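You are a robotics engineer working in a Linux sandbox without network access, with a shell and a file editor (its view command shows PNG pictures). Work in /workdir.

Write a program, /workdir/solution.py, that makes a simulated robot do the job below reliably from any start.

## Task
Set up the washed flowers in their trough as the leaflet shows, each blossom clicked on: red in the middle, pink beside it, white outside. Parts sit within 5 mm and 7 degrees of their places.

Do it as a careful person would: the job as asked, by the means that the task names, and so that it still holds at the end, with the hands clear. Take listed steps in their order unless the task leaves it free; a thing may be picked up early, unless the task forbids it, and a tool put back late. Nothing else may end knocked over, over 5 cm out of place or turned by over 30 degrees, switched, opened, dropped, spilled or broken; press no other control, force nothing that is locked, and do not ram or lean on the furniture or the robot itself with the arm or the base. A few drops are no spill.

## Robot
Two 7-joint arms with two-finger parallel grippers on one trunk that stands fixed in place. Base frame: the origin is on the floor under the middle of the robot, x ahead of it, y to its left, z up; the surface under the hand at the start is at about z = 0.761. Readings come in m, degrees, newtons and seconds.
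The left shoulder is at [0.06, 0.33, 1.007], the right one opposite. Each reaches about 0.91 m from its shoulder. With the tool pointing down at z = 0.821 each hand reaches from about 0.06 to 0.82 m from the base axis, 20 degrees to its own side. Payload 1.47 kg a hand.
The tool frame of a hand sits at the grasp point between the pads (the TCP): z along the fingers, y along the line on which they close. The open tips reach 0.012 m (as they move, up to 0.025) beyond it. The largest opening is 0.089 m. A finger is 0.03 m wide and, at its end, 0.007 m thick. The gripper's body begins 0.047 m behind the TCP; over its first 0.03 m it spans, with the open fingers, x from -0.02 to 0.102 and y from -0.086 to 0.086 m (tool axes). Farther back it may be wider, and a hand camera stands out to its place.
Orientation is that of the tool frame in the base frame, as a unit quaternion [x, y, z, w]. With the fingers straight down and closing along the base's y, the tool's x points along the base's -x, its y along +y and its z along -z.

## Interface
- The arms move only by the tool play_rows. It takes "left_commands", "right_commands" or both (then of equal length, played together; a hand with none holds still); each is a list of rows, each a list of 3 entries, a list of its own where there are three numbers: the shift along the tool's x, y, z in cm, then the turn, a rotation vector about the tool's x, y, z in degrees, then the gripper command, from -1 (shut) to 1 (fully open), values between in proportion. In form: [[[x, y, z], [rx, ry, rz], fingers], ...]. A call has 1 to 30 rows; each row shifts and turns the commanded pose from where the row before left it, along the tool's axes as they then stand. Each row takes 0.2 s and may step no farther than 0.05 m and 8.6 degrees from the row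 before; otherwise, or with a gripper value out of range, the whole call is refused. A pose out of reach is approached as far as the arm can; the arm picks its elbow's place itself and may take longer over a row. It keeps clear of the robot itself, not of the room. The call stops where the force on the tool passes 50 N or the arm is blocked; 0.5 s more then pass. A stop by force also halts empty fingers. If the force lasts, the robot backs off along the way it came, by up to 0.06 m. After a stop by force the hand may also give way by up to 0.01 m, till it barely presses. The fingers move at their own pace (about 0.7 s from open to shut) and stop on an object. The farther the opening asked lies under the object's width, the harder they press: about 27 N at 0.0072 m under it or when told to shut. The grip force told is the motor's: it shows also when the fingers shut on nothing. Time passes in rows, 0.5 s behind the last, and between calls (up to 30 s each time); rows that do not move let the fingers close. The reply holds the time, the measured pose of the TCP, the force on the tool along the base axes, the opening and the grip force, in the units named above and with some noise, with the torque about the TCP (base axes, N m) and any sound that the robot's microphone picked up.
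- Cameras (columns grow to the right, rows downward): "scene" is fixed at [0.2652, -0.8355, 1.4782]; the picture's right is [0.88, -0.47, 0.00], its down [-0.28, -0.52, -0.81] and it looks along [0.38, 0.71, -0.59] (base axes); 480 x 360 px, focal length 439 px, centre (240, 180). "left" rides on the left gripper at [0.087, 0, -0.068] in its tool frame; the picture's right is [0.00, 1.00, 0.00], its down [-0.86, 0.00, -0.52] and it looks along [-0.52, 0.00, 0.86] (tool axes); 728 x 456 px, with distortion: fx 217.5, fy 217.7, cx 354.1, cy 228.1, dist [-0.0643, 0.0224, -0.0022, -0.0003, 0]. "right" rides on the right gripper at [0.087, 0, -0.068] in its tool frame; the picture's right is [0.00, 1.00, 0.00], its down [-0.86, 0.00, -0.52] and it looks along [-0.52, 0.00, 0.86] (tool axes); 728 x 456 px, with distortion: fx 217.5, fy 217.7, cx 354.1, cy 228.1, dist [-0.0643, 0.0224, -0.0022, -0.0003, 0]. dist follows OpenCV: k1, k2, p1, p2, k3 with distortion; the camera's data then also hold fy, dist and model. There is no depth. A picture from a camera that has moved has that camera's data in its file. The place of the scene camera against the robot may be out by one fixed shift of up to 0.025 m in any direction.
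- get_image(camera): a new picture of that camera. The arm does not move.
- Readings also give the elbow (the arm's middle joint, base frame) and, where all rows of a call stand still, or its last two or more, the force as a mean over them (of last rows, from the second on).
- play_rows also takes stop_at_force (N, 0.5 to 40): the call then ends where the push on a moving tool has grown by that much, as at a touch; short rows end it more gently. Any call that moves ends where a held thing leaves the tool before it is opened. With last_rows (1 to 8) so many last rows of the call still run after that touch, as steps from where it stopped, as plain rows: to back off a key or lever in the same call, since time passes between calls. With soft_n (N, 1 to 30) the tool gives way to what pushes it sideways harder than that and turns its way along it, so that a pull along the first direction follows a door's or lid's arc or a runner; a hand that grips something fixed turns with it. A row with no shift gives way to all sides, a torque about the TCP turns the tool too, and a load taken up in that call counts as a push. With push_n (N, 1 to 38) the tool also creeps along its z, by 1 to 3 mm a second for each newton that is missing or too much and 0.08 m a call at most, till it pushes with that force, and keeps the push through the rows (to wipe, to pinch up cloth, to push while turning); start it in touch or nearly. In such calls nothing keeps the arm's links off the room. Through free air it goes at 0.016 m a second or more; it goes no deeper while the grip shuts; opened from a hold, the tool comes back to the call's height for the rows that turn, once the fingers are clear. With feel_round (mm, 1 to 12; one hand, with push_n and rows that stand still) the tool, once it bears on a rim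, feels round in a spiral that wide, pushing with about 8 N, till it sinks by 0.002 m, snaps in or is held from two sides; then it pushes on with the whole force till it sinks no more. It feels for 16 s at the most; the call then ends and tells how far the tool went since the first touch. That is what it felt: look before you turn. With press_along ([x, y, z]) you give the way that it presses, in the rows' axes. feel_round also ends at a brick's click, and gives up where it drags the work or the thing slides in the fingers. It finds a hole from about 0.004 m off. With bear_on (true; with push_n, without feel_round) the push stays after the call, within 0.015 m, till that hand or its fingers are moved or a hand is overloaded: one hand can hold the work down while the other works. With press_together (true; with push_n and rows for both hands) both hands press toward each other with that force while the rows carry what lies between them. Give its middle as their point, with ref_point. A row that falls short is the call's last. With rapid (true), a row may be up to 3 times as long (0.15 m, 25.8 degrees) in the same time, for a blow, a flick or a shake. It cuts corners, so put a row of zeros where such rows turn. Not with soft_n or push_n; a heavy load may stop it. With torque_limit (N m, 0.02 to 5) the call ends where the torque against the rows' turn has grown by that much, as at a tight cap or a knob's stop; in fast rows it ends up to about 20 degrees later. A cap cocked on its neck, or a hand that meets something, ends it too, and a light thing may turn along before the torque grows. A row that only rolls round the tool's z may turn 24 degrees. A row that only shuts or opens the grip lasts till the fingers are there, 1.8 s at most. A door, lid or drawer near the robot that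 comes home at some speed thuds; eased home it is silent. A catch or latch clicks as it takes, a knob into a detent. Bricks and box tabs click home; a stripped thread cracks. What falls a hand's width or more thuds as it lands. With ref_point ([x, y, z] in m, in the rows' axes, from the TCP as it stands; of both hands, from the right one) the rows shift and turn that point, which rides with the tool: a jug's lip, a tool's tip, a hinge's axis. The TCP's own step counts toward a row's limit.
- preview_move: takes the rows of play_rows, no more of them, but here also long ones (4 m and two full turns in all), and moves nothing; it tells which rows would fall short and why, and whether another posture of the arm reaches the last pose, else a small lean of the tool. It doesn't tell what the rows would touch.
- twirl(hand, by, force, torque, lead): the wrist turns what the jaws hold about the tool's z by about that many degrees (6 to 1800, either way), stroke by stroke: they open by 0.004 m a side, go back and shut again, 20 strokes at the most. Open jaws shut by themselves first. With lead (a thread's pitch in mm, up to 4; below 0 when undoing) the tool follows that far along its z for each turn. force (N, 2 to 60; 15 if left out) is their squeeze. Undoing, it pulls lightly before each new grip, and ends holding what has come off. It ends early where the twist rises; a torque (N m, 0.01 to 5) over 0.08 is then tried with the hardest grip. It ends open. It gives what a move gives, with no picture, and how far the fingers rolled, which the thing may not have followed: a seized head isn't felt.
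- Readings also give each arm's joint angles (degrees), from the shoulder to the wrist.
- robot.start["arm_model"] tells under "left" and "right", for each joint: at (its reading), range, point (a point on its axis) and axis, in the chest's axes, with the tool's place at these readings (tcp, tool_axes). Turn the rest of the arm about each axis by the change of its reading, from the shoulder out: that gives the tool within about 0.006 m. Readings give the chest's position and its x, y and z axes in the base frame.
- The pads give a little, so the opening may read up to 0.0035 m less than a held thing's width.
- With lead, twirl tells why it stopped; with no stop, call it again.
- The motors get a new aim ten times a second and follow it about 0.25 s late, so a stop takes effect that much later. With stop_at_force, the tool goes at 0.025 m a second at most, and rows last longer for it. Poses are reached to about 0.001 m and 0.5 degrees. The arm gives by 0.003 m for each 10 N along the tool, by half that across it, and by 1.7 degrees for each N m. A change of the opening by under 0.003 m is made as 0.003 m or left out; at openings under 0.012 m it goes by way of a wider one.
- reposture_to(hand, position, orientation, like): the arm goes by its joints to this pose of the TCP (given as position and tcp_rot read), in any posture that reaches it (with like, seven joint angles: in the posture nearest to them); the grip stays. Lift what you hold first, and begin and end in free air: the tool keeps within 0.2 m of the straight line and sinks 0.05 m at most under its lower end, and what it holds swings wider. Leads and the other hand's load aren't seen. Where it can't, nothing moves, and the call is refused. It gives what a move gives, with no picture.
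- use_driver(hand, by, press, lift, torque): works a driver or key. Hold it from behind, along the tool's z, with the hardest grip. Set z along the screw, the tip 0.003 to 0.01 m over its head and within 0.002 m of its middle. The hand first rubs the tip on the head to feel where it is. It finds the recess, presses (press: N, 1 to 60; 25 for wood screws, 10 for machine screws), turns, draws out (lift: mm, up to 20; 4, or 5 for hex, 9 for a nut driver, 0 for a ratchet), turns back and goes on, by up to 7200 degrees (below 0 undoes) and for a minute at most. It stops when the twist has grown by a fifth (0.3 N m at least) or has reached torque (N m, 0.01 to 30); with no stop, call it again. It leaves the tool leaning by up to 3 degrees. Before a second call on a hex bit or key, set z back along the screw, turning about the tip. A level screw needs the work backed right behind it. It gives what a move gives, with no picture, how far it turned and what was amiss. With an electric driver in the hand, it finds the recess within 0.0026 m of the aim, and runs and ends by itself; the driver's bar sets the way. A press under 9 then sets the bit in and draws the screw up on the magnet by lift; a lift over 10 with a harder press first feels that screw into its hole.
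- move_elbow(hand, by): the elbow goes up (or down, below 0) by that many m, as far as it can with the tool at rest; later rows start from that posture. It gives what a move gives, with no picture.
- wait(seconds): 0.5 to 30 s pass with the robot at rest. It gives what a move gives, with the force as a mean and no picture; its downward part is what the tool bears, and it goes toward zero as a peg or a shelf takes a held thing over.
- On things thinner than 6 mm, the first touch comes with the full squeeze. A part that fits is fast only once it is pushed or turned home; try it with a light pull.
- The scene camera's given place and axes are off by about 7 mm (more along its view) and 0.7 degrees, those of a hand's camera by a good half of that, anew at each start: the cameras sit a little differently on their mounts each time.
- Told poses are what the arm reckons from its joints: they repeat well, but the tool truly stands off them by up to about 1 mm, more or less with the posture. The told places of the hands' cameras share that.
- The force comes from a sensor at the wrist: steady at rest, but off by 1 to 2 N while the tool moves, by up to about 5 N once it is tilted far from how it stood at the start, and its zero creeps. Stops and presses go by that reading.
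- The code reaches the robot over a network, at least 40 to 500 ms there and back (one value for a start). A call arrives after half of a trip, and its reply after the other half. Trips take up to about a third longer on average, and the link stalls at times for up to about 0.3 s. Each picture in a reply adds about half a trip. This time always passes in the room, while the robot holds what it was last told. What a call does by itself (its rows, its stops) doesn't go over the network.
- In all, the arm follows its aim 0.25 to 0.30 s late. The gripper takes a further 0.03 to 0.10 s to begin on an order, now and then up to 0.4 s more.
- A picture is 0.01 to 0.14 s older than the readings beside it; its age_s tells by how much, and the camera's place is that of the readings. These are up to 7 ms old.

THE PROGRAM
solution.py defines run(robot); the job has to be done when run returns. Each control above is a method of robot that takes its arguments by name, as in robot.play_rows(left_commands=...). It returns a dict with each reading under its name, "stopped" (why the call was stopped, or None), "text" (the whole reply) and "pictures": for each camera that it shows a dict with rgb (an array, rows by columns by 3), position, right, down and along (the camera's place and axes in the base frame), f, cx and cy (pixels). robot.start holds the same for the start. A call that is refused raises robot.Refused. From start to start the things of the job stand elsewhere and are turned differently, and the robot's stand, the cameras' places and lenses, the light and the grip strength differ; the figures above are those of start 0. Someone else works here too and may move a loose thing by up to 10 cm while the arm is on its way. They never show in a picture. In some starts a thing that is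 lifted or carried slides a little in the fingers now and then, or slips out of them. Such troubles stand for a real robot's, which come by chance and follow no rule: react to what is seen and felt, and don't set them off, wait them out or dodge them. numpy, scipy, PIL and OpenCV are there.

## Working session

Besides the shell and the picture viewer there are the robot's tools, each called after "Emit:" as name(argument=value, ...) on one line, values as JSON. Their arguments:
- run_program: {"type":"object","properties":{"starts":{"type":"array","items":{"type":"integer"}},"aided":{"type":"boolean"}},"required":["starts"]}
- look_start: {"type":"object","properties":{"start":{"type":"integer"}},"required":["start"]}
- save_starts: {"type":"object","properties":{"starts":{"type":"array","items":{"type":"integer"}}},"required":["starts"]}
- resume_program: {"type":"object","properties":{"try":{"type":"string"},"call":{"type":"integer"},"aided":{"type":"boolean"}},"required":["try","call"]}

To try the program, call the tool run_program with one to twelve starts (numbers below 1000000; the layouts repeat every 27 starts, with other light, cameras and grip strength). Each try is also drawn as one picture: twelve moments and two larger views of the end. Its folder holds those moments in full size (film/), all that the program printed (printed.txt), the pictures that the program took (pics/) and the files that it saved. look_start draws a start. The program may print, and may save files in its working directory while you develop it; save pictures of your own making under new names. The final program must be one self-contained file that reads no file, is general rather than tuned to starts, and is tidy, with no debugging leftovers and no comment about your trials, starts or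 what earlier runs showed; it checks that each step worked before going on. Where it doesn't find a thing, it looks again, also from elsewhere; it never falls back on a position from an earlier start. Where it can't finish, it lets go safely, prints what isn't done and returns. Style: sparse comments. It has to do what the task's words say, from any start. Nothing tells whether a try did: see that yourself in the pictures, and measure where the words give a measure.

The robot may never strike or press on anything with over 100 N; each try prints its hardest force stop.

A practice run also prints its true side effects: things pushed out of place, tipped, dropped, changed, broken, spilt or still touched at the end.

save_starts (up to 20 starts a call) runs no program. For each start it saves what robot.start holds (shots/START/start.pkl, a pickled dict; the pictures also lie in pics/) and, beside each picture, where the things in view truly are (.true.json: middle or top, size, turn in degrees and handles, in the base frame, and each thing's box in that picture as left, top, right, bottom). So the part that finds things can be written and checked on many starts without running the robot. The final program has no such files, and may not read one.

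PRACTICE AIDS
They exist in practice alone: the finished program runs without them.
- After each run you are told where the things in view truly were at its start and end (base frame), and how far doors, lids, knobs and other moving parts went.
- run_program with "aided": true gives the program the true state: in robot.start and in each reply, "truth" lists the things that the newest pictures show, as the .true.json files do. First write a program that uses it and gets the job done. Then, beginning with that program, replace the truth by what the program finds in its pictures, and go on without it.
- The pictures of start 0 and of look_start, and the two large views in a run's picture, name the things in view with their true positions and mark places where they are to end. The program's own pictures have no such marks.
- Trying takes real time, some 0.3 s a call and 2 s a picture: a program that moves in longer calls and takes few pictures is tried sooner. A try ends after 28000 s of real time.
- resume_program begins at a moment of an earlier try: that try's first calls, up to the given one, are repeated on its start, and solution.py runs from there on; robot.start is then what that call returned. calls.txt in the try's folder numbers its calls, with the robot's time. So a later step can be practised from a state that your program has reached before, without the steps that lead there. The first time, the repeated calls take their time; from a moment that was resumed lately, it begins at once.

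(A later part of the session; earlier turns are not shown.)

View /workdir/v/a.png

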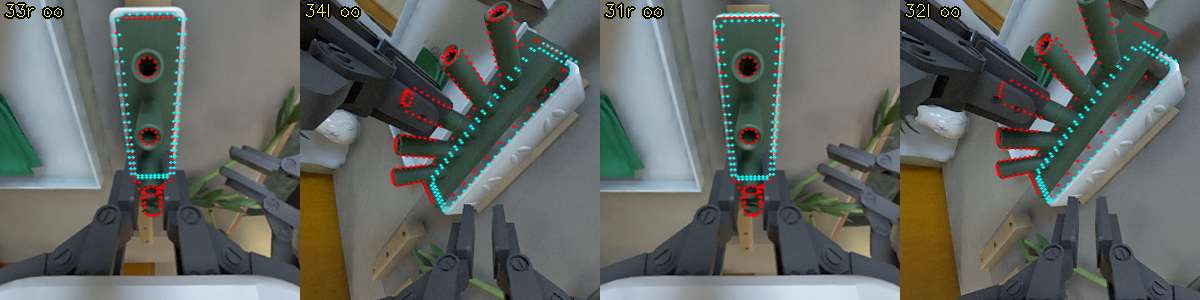

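```bash
cd /workdir && ls && wc -l src/*.py && cat src/10_geometry.py src/20_arm.py
```

```text
b.sh
ba.pkl
cal.pkl
cl.py
dev_log.py
ed.py
exp1.py
exp2.py
fv.py
mem.log
mont.py
n.sh
o0
o1
off.py
ortho0.py
pics
probe.py
runs
s.sh
shots
solution.py
src
start0
t1.py
t2.py
t_all.py
t_ba.py
t_det.py
t_dim.py
t_f.py
t_reach.py
t_st.py
t_st2.py
tr.py
up.py
v
  161 src/10_geometry.py
  278 src/20_arm.py
  238 src/30_view.py
   68 src/35_calib.py
  339 src/40_parts.py
  140 src/50_grips.py
  499 src/60_job.py
 1723 total
"""Builds the flower arrangement: holder into the trough, five stems, then five blossoms."""
from functools import cached_property, partial
from itertools import combinations, product

import cv2
import numpy as np
from scipy import ndimage
from scipy.optimize import least_squares
from scipy.spatial.distance import cdist
from scipy.spatial.transform import Rotation

MM, FAR = 0.001, 0.2
X, Y, Z = np.eye(3)
DOWN = np.diag([-1.0, 1.0, -1.0])
norm = np.linalg.norm


class Setback(Exception):
    """A step did not work out; it may be tried again."""


# ---------------------------------------------------------------- geometry

def unit(v):
    v = np.asarray(v, float)
    return v / np.maximum(norm(v, axis=-1, keepdims=True), 1e-12)


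def across(v, axis):
    return v - np.sum(v * axis, -1, keepdims=True) * axis


def angle(a, b):
    return np.degrees(np.arccos(np.clip(unit(a) @ unit(b), -1, 1)))


def turn(axis, degrees):
    return Rotation.from_rotvec(np.radians(degrees) * axis).as_matrix()


def pose(rotation=np.eye(3), position=(0, 0, 0)):
    frame = np.eye(4)
    frame[:3, :3], frame[:3, 3] = rotation, position
    return frame


def flat_pose(x, y, z, yaw):
    return pose(turn(Z, yaw), (x, y, z))


def axis_pose(position, axis, towards=X):
    """A frame with its z along the axis and its x as near to `towards` as can be."""
    z = unit(axis)
    x = across(towards, z)
    x = unit(x if norm(x) > 0.05 else across(np.roll(towards, 1), z))
    return pose(np.column_stack([x, np.cross(z, x), z]), position)


def inverse(frame):
    return pose(frame[:3, :3].T, -frame[:3, :3].T @ frame[:3, 3])


def apply(frame, points):
    origin = frame[:3, 3] if frame.ndim == 2 else frame[..., None, :3, 3]
    return np.asarray(points, float) @ np.swapaxes(frame[..., :3, :3], -1, -2) + origin


def shifted(frame, by):
    return pose(frame[:3, :3], frame[:3, 3] + by)


def nudged(frame, steps):
    """Moves a frame along its own axes; a step is three millimetres and three degrees."""
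    steps = np.asarray(steps, float)
    moves = np.tile(np.eye(4), (*steps.shape[:-1], 1, 1))
    moves[..., :3, :3] = Rotation.from_rotvec(steps[..., 3:], degrees=True).as_matrix()
    moves[..., :3, 3] = steps[..., :3] * MM
    return frame @ moves


def raised(frame, by):
    return shifted(frame, by * frame[:3, 2])


def step_between(a, b):
    change = inverse(a) @ b
    return change[:3, 3], Rotation.from_matrix(change[:3, :3]).as_rotvec(degrees=True)


def balls_along(a, b, radius, count):
    return np.column_stack([np.linspace(a, b, count), np.full(count, radius)])


def moved_balls(frames, balls):
    centres = apply(frames, balls[:, :3])
    return np.concatenate([centres, np.broadcast_to(balls[:, 3:], (*centres.shape[:-1], 1))], -1)


def grown(balls, by):
    return balls + [0, 0, 0, by]


def batches(items, size=4000):
    return (items[first:first + size] for first in range(0, len(items), size))


class Obstacles:
    """Boxes (frame, half sizes) and groups of balls (x, y, z, radius)."""

    def __init__(self, boxes=(), groups=()):
        self.boxes, self.groups = list(boxes), list(groups)

    def around(self, point, radius):
        """Only the obstacles that come within the radius of the point."""
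        ball = np.array([(*point, radius)])
        return Obstacles([box for box in self.boxes if Obstacles([box]).gap(ball) < 0],
                         [group for group in self.groups if Obstacles(groups=[group]).gap(ball) < 0])

    def padded(self, by):
        return Obstacles(self.boxes, [grown(group, by) for group in self.groups])

    def plus(self, *groups):
        return Obstacles(self.boxes, [*self.groups, *groups])

    def gaps(self, balls):
        """How far each of the balls stays from the obstacles, up to FAR."""
        flat = balls.reshape(-1, 4)
        gap = np.full(len(flat), FAR)
        for frame, half in self.boxes:
            outside = np.abs(apply(inverse(frame), flat[:, :3]).T) - half[:, None]
            gap = np.minimum(gap, norm(np.maximum(outside, 0), axis=0) + np.minimum(outside.max(0), 0) - flat[:, 3])
        for group in self.groups:
            middle = group[:, :3].mean(0)
            size = (norm(group[:, :3] - middle, axis=1) + group[:, 3]).max()
            for near in batches(np.flatnonzero(norm(flat[:, :3] - middle, axis=1) - size - flat[:, 3] < gap)):
                gap[near] = np.minimum(gap[near], (cdist(flat[near, :3], group[:, :3]) - group[:, 3]).min(1) - flat[near, 3])
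        return gap.reshape(balls.shape[:-1])

    def gap(self, balls):
        return self.gaps(balls).min(-1)

    def ranges(self, eye, rays):
        """How far each ray gets from the eye."""
        ranges = np.full(len(rays), 9.0)
        for group in self.groups:
            centres = group[:, :3] - eye
            grazing = np.sqrt(np.abs((centres ** 2).sum(1) - group[:, 3] ** 2))
            for batch in batches(np.arange(len(rays))):
                ahead = rays[batch] @ centres.T
                ranges[batch] = np.minimum(ranges[batch], np.where(ahead > grazing, ahead, 9).min(1))
        for frame, half in self.boxes:
            start, way = apply(inverse(frame), eye), frame[:3, :3].T @ rays.T + 1e-12
            middle, spread = -start[:, None] / way, half[:, None] / np.abs(way)
            enter, leave = (middle - spread).max(0), (middle + spread).min(0)
            ranges = np.minimum(ranges, np.where((enter > 0) & (enter < leave), enter, 9))
        return ranges

    def hide(self, eye, points):
        return self.ranges(eye, unit(points - eye)) < norm(points - eye, axis=-1) - 4 * MM


# ---------------------------------------------------------------- arms

FULL_OPENING, SLIM_OPENING = 0.0888, 0.013
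LENS = np.array([0.087, 0.0, -0.068])
SIGHT = unit([-0.26, 0, 0.97])


def tip_reach(opening):
    """How far the finger tips stand beyond the TCP; the fingers swing on 55 mm links."""
    return np.sqrt(0.055 ** 2 - (opening / 2 - 0.009) ** 2) - 0.030


def finger_balls(opening):
    half, tip, balls = opening / 2 / MM, tip_reach(opening) / MM, []
    for side in (-1, 1):
        balls += [(x, side * (half + 3.5), tip - back, 3.5) for x in np.linspace(-13, 13, 6) for back in (3, 8)]
        balls += [(x, side * (half + 6.5), tip - back, 6.5) for x in (-10, 0, 10) for back in (15, 25, 36)]
        balls += [(0, side * (half + out), tip - back, 11) for out, back in ((11, 52), (23, 66), (34, 76))]
    return np.array(balls) * MM


BODY_BALLS = MM * np.array(
    [(x, y, -55, 9) for x in (-14, 14) for y in (-42, -21, 0, 21, 42)]
    + [(0, y, -75, 27) for y in (-25, 0, 25)] + [(0, y, -110, 34) for y in (-16, 16)]
    + [(0, 0, z, 46) for z in (-150, -200, -250)] + [(-40, 0, z, 22) for z in (-88, -106)]
    + [(94, y, -79, 19) for y in (-8, 8)] + [(50, 0, -108, 10), (68, 0, -96, 10)], float)


def hand_balls(opening):
    return np.vstack([finger_balls(opening), BODY_BALLS])


class Kinematics:
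    def __init__(self, start, side):
        model = start["arm_model"][side]
        chest = pose(np.array(start["chest axes"]).T, start["chest position"])
        self.zero, self.range = np.array(model["at"]), np.array(model["range"])
        self.points = apply(chest, model["point"])
        self.axes = unit(np.array(model["axis"]) @ chest[:3, :3].T)
        self.tool = chest @ pose(np.array(model["tool_axes"]).T, model["tcp"])

    def forward(self, joints):
        """Tool frames, joint points and joint axes for rows of joint angles."""
        change = np.radians(np.atleast_2d(joints) - self.zero)
        frames = np.tile(np.eye(4), (len(change), 1, 1))
        points, axes = [], []
        for by, point, axis in zip(change.T, self.points, self.axes):
            points.append(frames[:, :3, :3] @ point + frames[:, :3, 3])
            axes.append(frames[:, :3, :3] @ axis)
            cross, by = np.cross(np.eye(3), axis), by[:, None, None]
            link = np.tile(np.eye(4), (len(change), 1, 1))
            link[:, :3, :3] += np.sin(by) * cross + (1 - np.cos(by)) * (cross @ cross)
            link[:, :3, 3] = point - link[:, :3, :3] @ point
            frames = frames @ link
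        return frames @ self.tool, np.stack(points, 1), np.stack(axes, 1)

    def solve(self, targets, seeds, rounds=30):
        """Joint angles for the targets, and each posture's strain (infinite where it fails)."""
        targets, joints = np.array(targets), np.array(seeds, float)
        for _ in range(rounds):
            frames, points, axes = self.forward(joints)
            twist = Rotation.from_matrix(targets[:, :3, :3] @ frames[:, :3, :3].transpose(0, 2, 1)).as_rotvec()
            error = np.hstack([4 * (targets[:, :3, 3] - frames[:, :3, 3]), twist])
            effect = np.concatenate([4 * np.cross(axes, frames[:, None, :3, 3] - points), axes], 2)
            square = effect.transpose(0, 2, 1) @ effect
            step = np.degrees(effect @ np.linalg.solve(square + 2e-3 * np.eye(6), error[..., None]))[..., 0]
            joints += step / np.maximum(1, np.abs(step).max(1, keepdims=True) / 25)
        middle = self.range.mean(1)
        joints = (joints - middle + 180) % 360 - 180 + middle
        room = np.minimum(joints - self.range[:, 0], self.range[:, 1] - joints).min(1)
        agility = np.sqrt(np.maximum(np.linalg.eigvalsh(square)[:, 0], 0))
        elbow = points[:, 3, 2] - points[:, 0, 2]
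        strain = (np.maximum(0, 25 - room) / 15 + np.maximum(0, 0.25 - agility) * 10
                  + np.maximum(0, 0.2 - elbow) * 6)
        return joints, np.where((norm(error, axis=1) < 2e-3) & (room > 5) & (agility > 0.06), strain, np.inf)

    def postures(self, targets):
        """Solves each target from several elbow and wrist postures; one row for each target."""
        targets = np.array(targets)
        way = targets[:, :3, 3] - 0.25 * targets[:, :3, 2] - self.points[0]
        heading = np.degrees(np.arctan2(way[:, 1], way[:, 0])) * np.sign(self.axes[0, 2])
        arms = [(0, 10, 0), (-50, 35, 50), (50, 30, -50), (60, -30, -60)]
        wrists = [(0, 60, 0), (0, 60, 170), (90, 50, 90), (-90, 50, -90)]
        seeds = np.tile(np.array([(*a, 105, *w) for a in arms for w in wrists], float), (len(targets), 1, 1))
        seeds[..., 0] += heading[:, None]
        joints, strain = self.solve(np.repeat(targets, seeds.shape[1], 0), seeds.reshape(-1, 7))
        strain = strain + np.abs(joints[:, 2]) / 150 + (joints[:, 5] < 0) * 0.5
        return joints.reshape(seeds.shape), strain.reshape(seeds.shape[:2])

    def balls(self, joints, carried):
        """The arm and what its tool frame carries, for rows of joint angles."""
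        frames, points, _ = self.forward(joints)
        links = np.concatenate([np.linspace(points[:, 1], points[:, 3], 4, axis=1),
                                np.linspace(points[:, 3], points[:, 5], 6, axis=1)[:, 1:]], 1)
        return np.concatenate([moved_balls(frames, carried), np.insert(links, 3, 0.07, axis=2)], 1)


class Arm:
    def __init__(self, robot, side, readings):
        self.robot, self.side, self.readings = robot, side, readings
        self.kinematics = Kinematics(robot.start, side)
        self.aim = self.frame
        self.opening = self.width
        self.lens_fix = np.eye(4)
        self.mounts = []
        self.tint = np.ones(3, np.float32)
        self.held = self.grasp = self.other = None
        self.claim = np.zeros((0, 4))
        self.heard = ""

    def reading(self, name):
        return np.array(self.readings[f"{self.side}_{name}"], float)

    @property
    def frame(self):
        return pose(Rotation.from_quat(self.reading("tcp_rot")).as_matrix(), self.reading("position"))

    @property
    def mount(self):
        """The camera's told place in the tool frame."""
        middle = np.median(self.mounts, 0)
        return pose(Rotation.from_matrix(middle[:3, :3]).as_matrix(), middle[:3, 3])

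    @property
    def joints(self):
        return self.reading("joint angles")

    @property
    def width(self):
        return float(self.reading("width"))

    def balls(self, joints=None, opening=None):
        carried = hand_balls(opening or self.width)
        if self.held:
            carried = np.vstack([carried, moved_balls(self.grasp, self.held.shape)])
        return self.kinematics.balls(self.joints if joints is None else joints, carried)

    def space(self):
        """What the other arm has to keep out of."""
        return grown(np.vstack([self.balls()[0], self.claim]), 0.01)

    def hold(self, part, frame):
        self.held, self.grasp = part, inverse(self.aim) @ frame

    @property
    def load(self):
        return self.aim @ self.grasp

    def check_hold(self):
        if self.held and self.width < self.held.widths[0]:
            name, self.held = self.held.name, None
            raise Setback(f"the {name} slipped out of the fingers")

    def look(self):
        view = View(self.robot.get_image(camera=self.side)["pictures"][self.side], self)
        self.mounts.append(view.mount)
        return view

    def play(self, rows, **options):
        reply = self.robot.play_rows(**{f"{self.side}_commands": rows}, **options)
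        self.note(reply, bool(reply["stopped"]) or "push_n" in options)
        return reply

    def note(self, reply, off_course):
        self.readings.update(reply)
        self.heard += str(reply.get("heard", ""))
        if off_course:
            self.aim = self.frame
        self.check_hold()

    def row(self, shift=(0, 0, 0), twist=(0, 0, 0)):
        fingers = float(np.clip(2 * self.opening / FULL_OPENING - 1, -1, 1))
        return [[100 * float(v) for v in shift], [float(v) for v in twist], fingers]

    def grip(self, opening):
        self.opening = opening
        return self.play([self.row()] * 2)

    def line(self, target, pace=0.02, **options):
        """Moves straight to the target, by `pace` metres a row."""
        shift, twist = step_between(self.aim, target)
        count = int(np.clip(np.ceil(max(norm(shift) / pace, norm(twist) / 5)), 1, 30))
        rows = [self.row(Rotation.from_rotvec(-twist * i / count, degrees=True).apply(shift / count), twist / count)
                for i in range(count)]
        before, self.aim = self.aim, target
        try:
            return self.play(rows, **options)
        except self.robot.Refused as refusal:
            self.aim = before
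            raise Setback(f"a move was refused ({refusal})")

    def carry(self, frame, pace, **options):
        """Moves the held part straight to the frame."""
        return self.line(frame @ inverse(self.grasp), pace, **options)

    def feel(self, direction, millimetres, force):
        """Presses along the direction, feeling round for a hole."""
        return self.play([self.row()] * 5, push_n=force, feel_round=millimetres,
                         press_along=(direction @ self.aim[:3, :3]).tolist())

    def reachable(self, targets, world, margin=0.012, opening=None):
        """The best clear posture for each target, and its cost."""
        joints, cost = self.kinematics.postures(targets)
        cost = cost + (np.abs(joints - self.joints) @ [1, 1, 1, 1, 1, 1, 0.4]) / 350
        for batch in batches(np.argwhere(np.isfinite(cost)), 200):
            batch = tuple(batch.T)
            cost[batch] += np.where(world.gap(self.balls(joints[batch], opening)) > margin, 0, np.inf)
        best = cost.argmin(1)
        return joints[np.arange(len(best)), best], cost.min(1)

    def route(self, goal, world):
        """Joint-space waypoints to the goal that keep clear of the world and of the other arm."""
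        start, other = self.joints, Obstacles(groups=grown(self.other.balls(), 0.01))

        def gaps(joints):
            balls = self.balls(joints)
            return np.minimum(world.gaps(balls), other.gaps(balls))

        wanted = np.minimum(0.018, gaps([start, goal]).min(0) - 0.002)

        def clear(a, b):
            path = np.linspace(a, b, int(np.abs(b - a).max() / 3) + 3)
            return (gaps(path[len(path) // 8::4]) > wanted).all() and (gaps(path) > wanted).all()

        if clear(start, goal):
            return [goal]
        random = np.random.default_rng(0)
        for shares, spread in product(([0.5], [0.0, 1.0], [0.0, 0.5, 1.0]), (0.08, 0.16)):
            seeds = np.tile([start + share * (goal - start) for share in shares], (16, 1))
            targets = self.kinematics.forward(seeds)[0]
            detours = spread * random.uniform((-1.2, -0.8, 0), (0.3, 0.8, 1.4), (len(seeds), 3))
            targets[:, :3, 3] += detours
            vias = self.kinematics.solve(targets, seeds, 12)[0]
            vias = np.clip(vias, *(self.kinematics.range + [6, -6]).T).reshape(16, -1, 7)
            for index in np.argsort(norm(detours.reshape(16, -1), axis=1)):
                path = [start, *vias[index], goal]
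                if all(clear(a, b) for a, b in zip(path, path[1:])):
                    return path[1:]
        return None

    def swing(self, joints, target=None, halvings=5):
        """Goes by the joints, in pieces over which the tool's way is nearly straight."""
        frames = self.kinematics.forward(np.linspace(self.joints, joints, 9))[0]
        bulge = frames[:, :3, 3] - np.linspace(frames[0, :3, 3], frames[-1, :3, 3], 9)
        target = frames[-1] if target is None else target
        if not halvings or norm(bulge, axis=1).max() < 0.1 and bulge[:, 2].min() > -0.03:
            try:
                return self.reposture(joints, target)
            except self.robot.Refused as refusal:
                if not halvings:
                    raise Setback(f"a move was refused ({refusal})")
        self.swing((self.joints + joints) / 2, None, halvings - 1)
        self.swing(joints, target, halvings - 1)

    def reposture(self, joints, target):
        reply = self.robot.reposture_to(hand=self.side, position=target[:3, 3].tolist(), like=joints.tolist(),
                                        orientation=Rotation.from_matrix(target[:3, :3]).as_quat().tolist())
        self.aim = target
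        self.note(reply, reply["stopped"])
        if reply["stopped"]:
            raise Setback(f"a move was stopped ({reply['stopped']})")

    def travel(self, target, joints, world):
        """Goes to the target in the given posture; False if there is no clear way."""
        path = self.route(joints, world)
        if path:
            for via in path[:-1]:
                self.swing(via)
            self.swing(joints, target)
        return bool(path)


def viewpoint(target, distance, heading, lean):
    """A tool frame that shows the target above the fingers; `lean` tips the tool forward."""
    rotation = turn(Z, heading) @ DOWN @ turn(Y, -lean)
    return pose(rotation, target - rotation @ (LENS + distance * SIGHT))
```

```bash
cd /workdir && cat src/50_grips.py
```

```text
# ---------------------------------------------------------------- grips

def grip_frame(tilt, height, beyond, size, roll=0):
    """A tool frame in a part's frame. The tool leans by `tilt` from the part's axis, crosses it
    `height` millimetres up, and the finger tips end `beyond` millimetres past it."""
    rotation = turn(Y, -tilt) @ DOWN @ turn(Z, roll)
    return pose(rotation, height * MM * Z + (beyond * MM - tip_reach(size)) * rotation[:, 2])


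class Part:
    """A piece of the set.

    `styles` are the ways to hold it for fitting and `rough_styles` those for moving it aside; each is
    a cost and its variants (cost, grip frame). `rests` are ways to put it on the board, `marks` the
    points that a camera should see, and `rises` the angles over its cross plane to see them from."""
    spins, lead = range(0, 360, 15), 0.06

    def __init__(self, frame):
        self.frame = frame

    @property
    def balls(self):
        return moved_balls(self.frame, self.shape)

    def refit(self, views, leeway=1):
        return Fit(self.frame, type(self).outline, views, self.kind, leeway * np.array(self.spread), self.pivot)

    def shown_in(self, view):
        return bool(self.refit([view], 0.4).views)

    def lies_under(self, stem):
        offsets = along(stem.frame, *range(0, 161, 4))[:, None] - self.balls[:, :3]
        return ((norm(offsets[..., :2], axis=-1) < self.balls[:, 3]) & (offsets[..., 2] > 4 * MM)).any()


class Holder(Part):
    name, shape, spins = "holder", HOLDER_BALLS, (0, 180)
    outline, kind, spread, pivot = holder_outline, "dark", [5, 5, 2, 0.5, 0.5, 3], 0
    size, widths, opening = 0.015, (0.011, 0.019), 0.028
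    marks, rises = np.vstack([MOUTHS, MOUTHS * [1, 1.2, 0.1]]), (45, 60)
    styles = [(abs(spin - 90) / 90 + abs(tilt) / 20, [(0, pose(turn(Z, spin)) @ grip_frame(tilt, 66, 10, 0.015))])
              for spin in range(0, 180, 30) for tilt in (0, 12, -12, 22)]
    rough_styles = styles
    rests = [flat_pose(0, 0, 0, yaw) for yaw in (0, 20, -20)]


class Stem(Part):
    name, shape, spins, lead = "stem", STEM_BALLS, range(0, 360, 10), 0.04
    outline, kind, spread, pivot = stem_outline, "green", [3, 3, 8, 2, 2, 0], STEM_LENGTH / 2
    size, widths, opening = 0.008, (0.004, 0.0115), 0.018
    marks, rises = np.outer([0, 15, 30, 45, 60, 150, 160], MM * Z), (-15, 25)
    styles = [(abs(tilt - 62) / 20, [(abs(height - 55) / 15 + (7 - beyond) / 3, grip_frame(tilt, height, beyond, 0.008))
                                     for height in (55, 60, 46, 37) for beyond in (7, 5, 3.5)])
              for tilt in (62, 74, 50)]
    rough_styles = [(abs(tilt - 90) / 30, [(abs(height - 55) / 60 + (6 - beyond) / 3 + abs(aside) / 6,
                                            shifted(grip_frame(tilt, height, beyond, 0.008, roll), aside * MM * Y))
                                           for height in (55, 40, 25, 10, 0, 156, 163) for beyond in (6, 3)
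                                           for aside in (0, 3, -3) if height < 100 or tilt <= 90])
                    for tilt in (90, 68, 112, 50, 130) for roll in (0, 180)]
    rests = [flat_pose(0, 0, 0.016, yaw) @ raised(pose(turn(Y, 87)), -STEM_LENGTH / 2)
             for yaw in (90, -90, 60, -60, 120, -120)]


class PlantedStem(Stem):
    outline, spread = planted_outline, [2, 2, 4, 1.5, 1.5, 0]
    marks = np.outer([45, 55, 65, 150, 160], MM * Z)


class Blossom(Part):
    shape, lead = BLOSSOM_BALLS, 0.03
    size, widths, opening = 0.040, (0.022, 0.052), 0.060
    marks, rises = np.outer([8, 12, 30], MM * Z), (-15, 28)
    styles = [(tilt / 25, [(0, grip_frame(tilt, 27, 10, 0.040, roll))]) for tilt in (0, 15, 28, 40, 52) for roll in (0, 180)]
    rough_styles = styles + [(3, [(0, grip_frame(tilt, 27, 6, 0.040, roll))]) for tilt in (80, 105, 125) for roll in (0, 180)]
    rests = [np.eye(4)] + [flat_pose(0, 0, 0.016, yaw) @ pose(turn(Y, 70)) for yaw in (0, 90, 180, 270)]

    def __init__(self, frame, colour):
        super().__init__(frame)
        self.colour, self.name = colour, f"{colour} blossom"

    def refit(self, views):
        guess = blossom_near(along(self.frame, HEAD_HEIGHT / MM), {view: view.room(0.5) for view in views}, 4 * MM)[1]
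        lean = 0 if guess[2, 2] > 0.99 else 8
        return Fit(guess, socket_outline, views, "green", [3, 3, 3, lean, lean, 0], 6 * MM)

    def shown_in(self, view):
        return (view.at("petal_like", petal_spots(self.frame, 8, 14, 19)).mean() > 0.35
                and (petal_colour(self.frame, [view]) == "white") == (self.colour == "white"))


class Reach:
    """A tool frame, the frame from which it is approached, and the posture there."""

    def __init__(self, cost=np.inf, tool=None, hover=None, joints=None, grip=None):
        self.cost, self.tool, self.hover, self.joints, self.grip = cost, tool, hover, joints, grip


def best_reach(arm, part, frame, variants, world, lead=None, slack=0):
    """The best of the grips on the part at this frame, at any turn about its axis.

    The hand comes along its own z, or with `lead` along the part's axis. The fingers may graze
    other things by `slack` millimetres."""
    grips = np.array([grip for _, grip in variants])
    tools = np.array([frame @ pose(turn(Z, spin)) @ grips for spin in part.spins])
    tools = tools[tools[:, 0, 2, 2] < -0.05]
    if not len(tools):
        return Reach()
    fingers, body = finger_balls(part.opening), grown(BODY_BALLS, 4 * MM)
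    fingers, body = (np.vstack([balls, balls - [0, 0, 0.025, 0]]) for balls in (fingers, body))
    nearby = world.around(tools[..., :3, 3].mean((0, 1)), 0.2)
    gaps = nearby.gap(moved_balls(tools, np.vstack([finger_balls(part.size), fingers]))) / MM + slack
    free = gaps > 0.8
    room = world.gap(moved_balls(tools[free], body)) / MM
    costs = np.full(gaps.shape, np.inf)
    costs[free] = np.where(room > 0, np.maximum(0, 3 + slack - gaps[free]) / 2 + np.maximum(0, 15 - room) / 16, np.inf)
    costs += [cost for cost, _ in variants]
    rows = np.flatnonzero(np.isfinite(costs.min(1)))
    if not len(rows):
        return Reach()
    chosen = costs[rows].argmin(1)
    tools, costs = tools[rows, chosen], costs[rows, chosen]
    hovers = np.array([shifted(tool, -0.05 * tool[:3, 2] if lead is None else lead * frame[:3, 2]) for tool in tools])
    joints, strain = arm.reachable(hovers, world, 2 * MM, part.size if lead else part.opening)
    costs = costs + strain + arm.kinematics.solve(tools, joints, 10)[1] / 2
    best = costs.argmin()
    return Reach(costs[best], tools[best], hovers[best], joints[best], grips[chosen[best]])


class Plan:
    """How an arm takes a part and where it brings it: to its seat, or else aside."""

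    def __init__(self, cost=np.inf, part=None, arm=None, pick=None, put=None, slack=0):
        self.cost, self.part, self.arm, self.pick, self.put, self.slack = cost, part, arm, pick, put, slack
        self.aside = False


def cheapest(options):
    return min(options, key=lambda option: option.cost, default=Plan())
```

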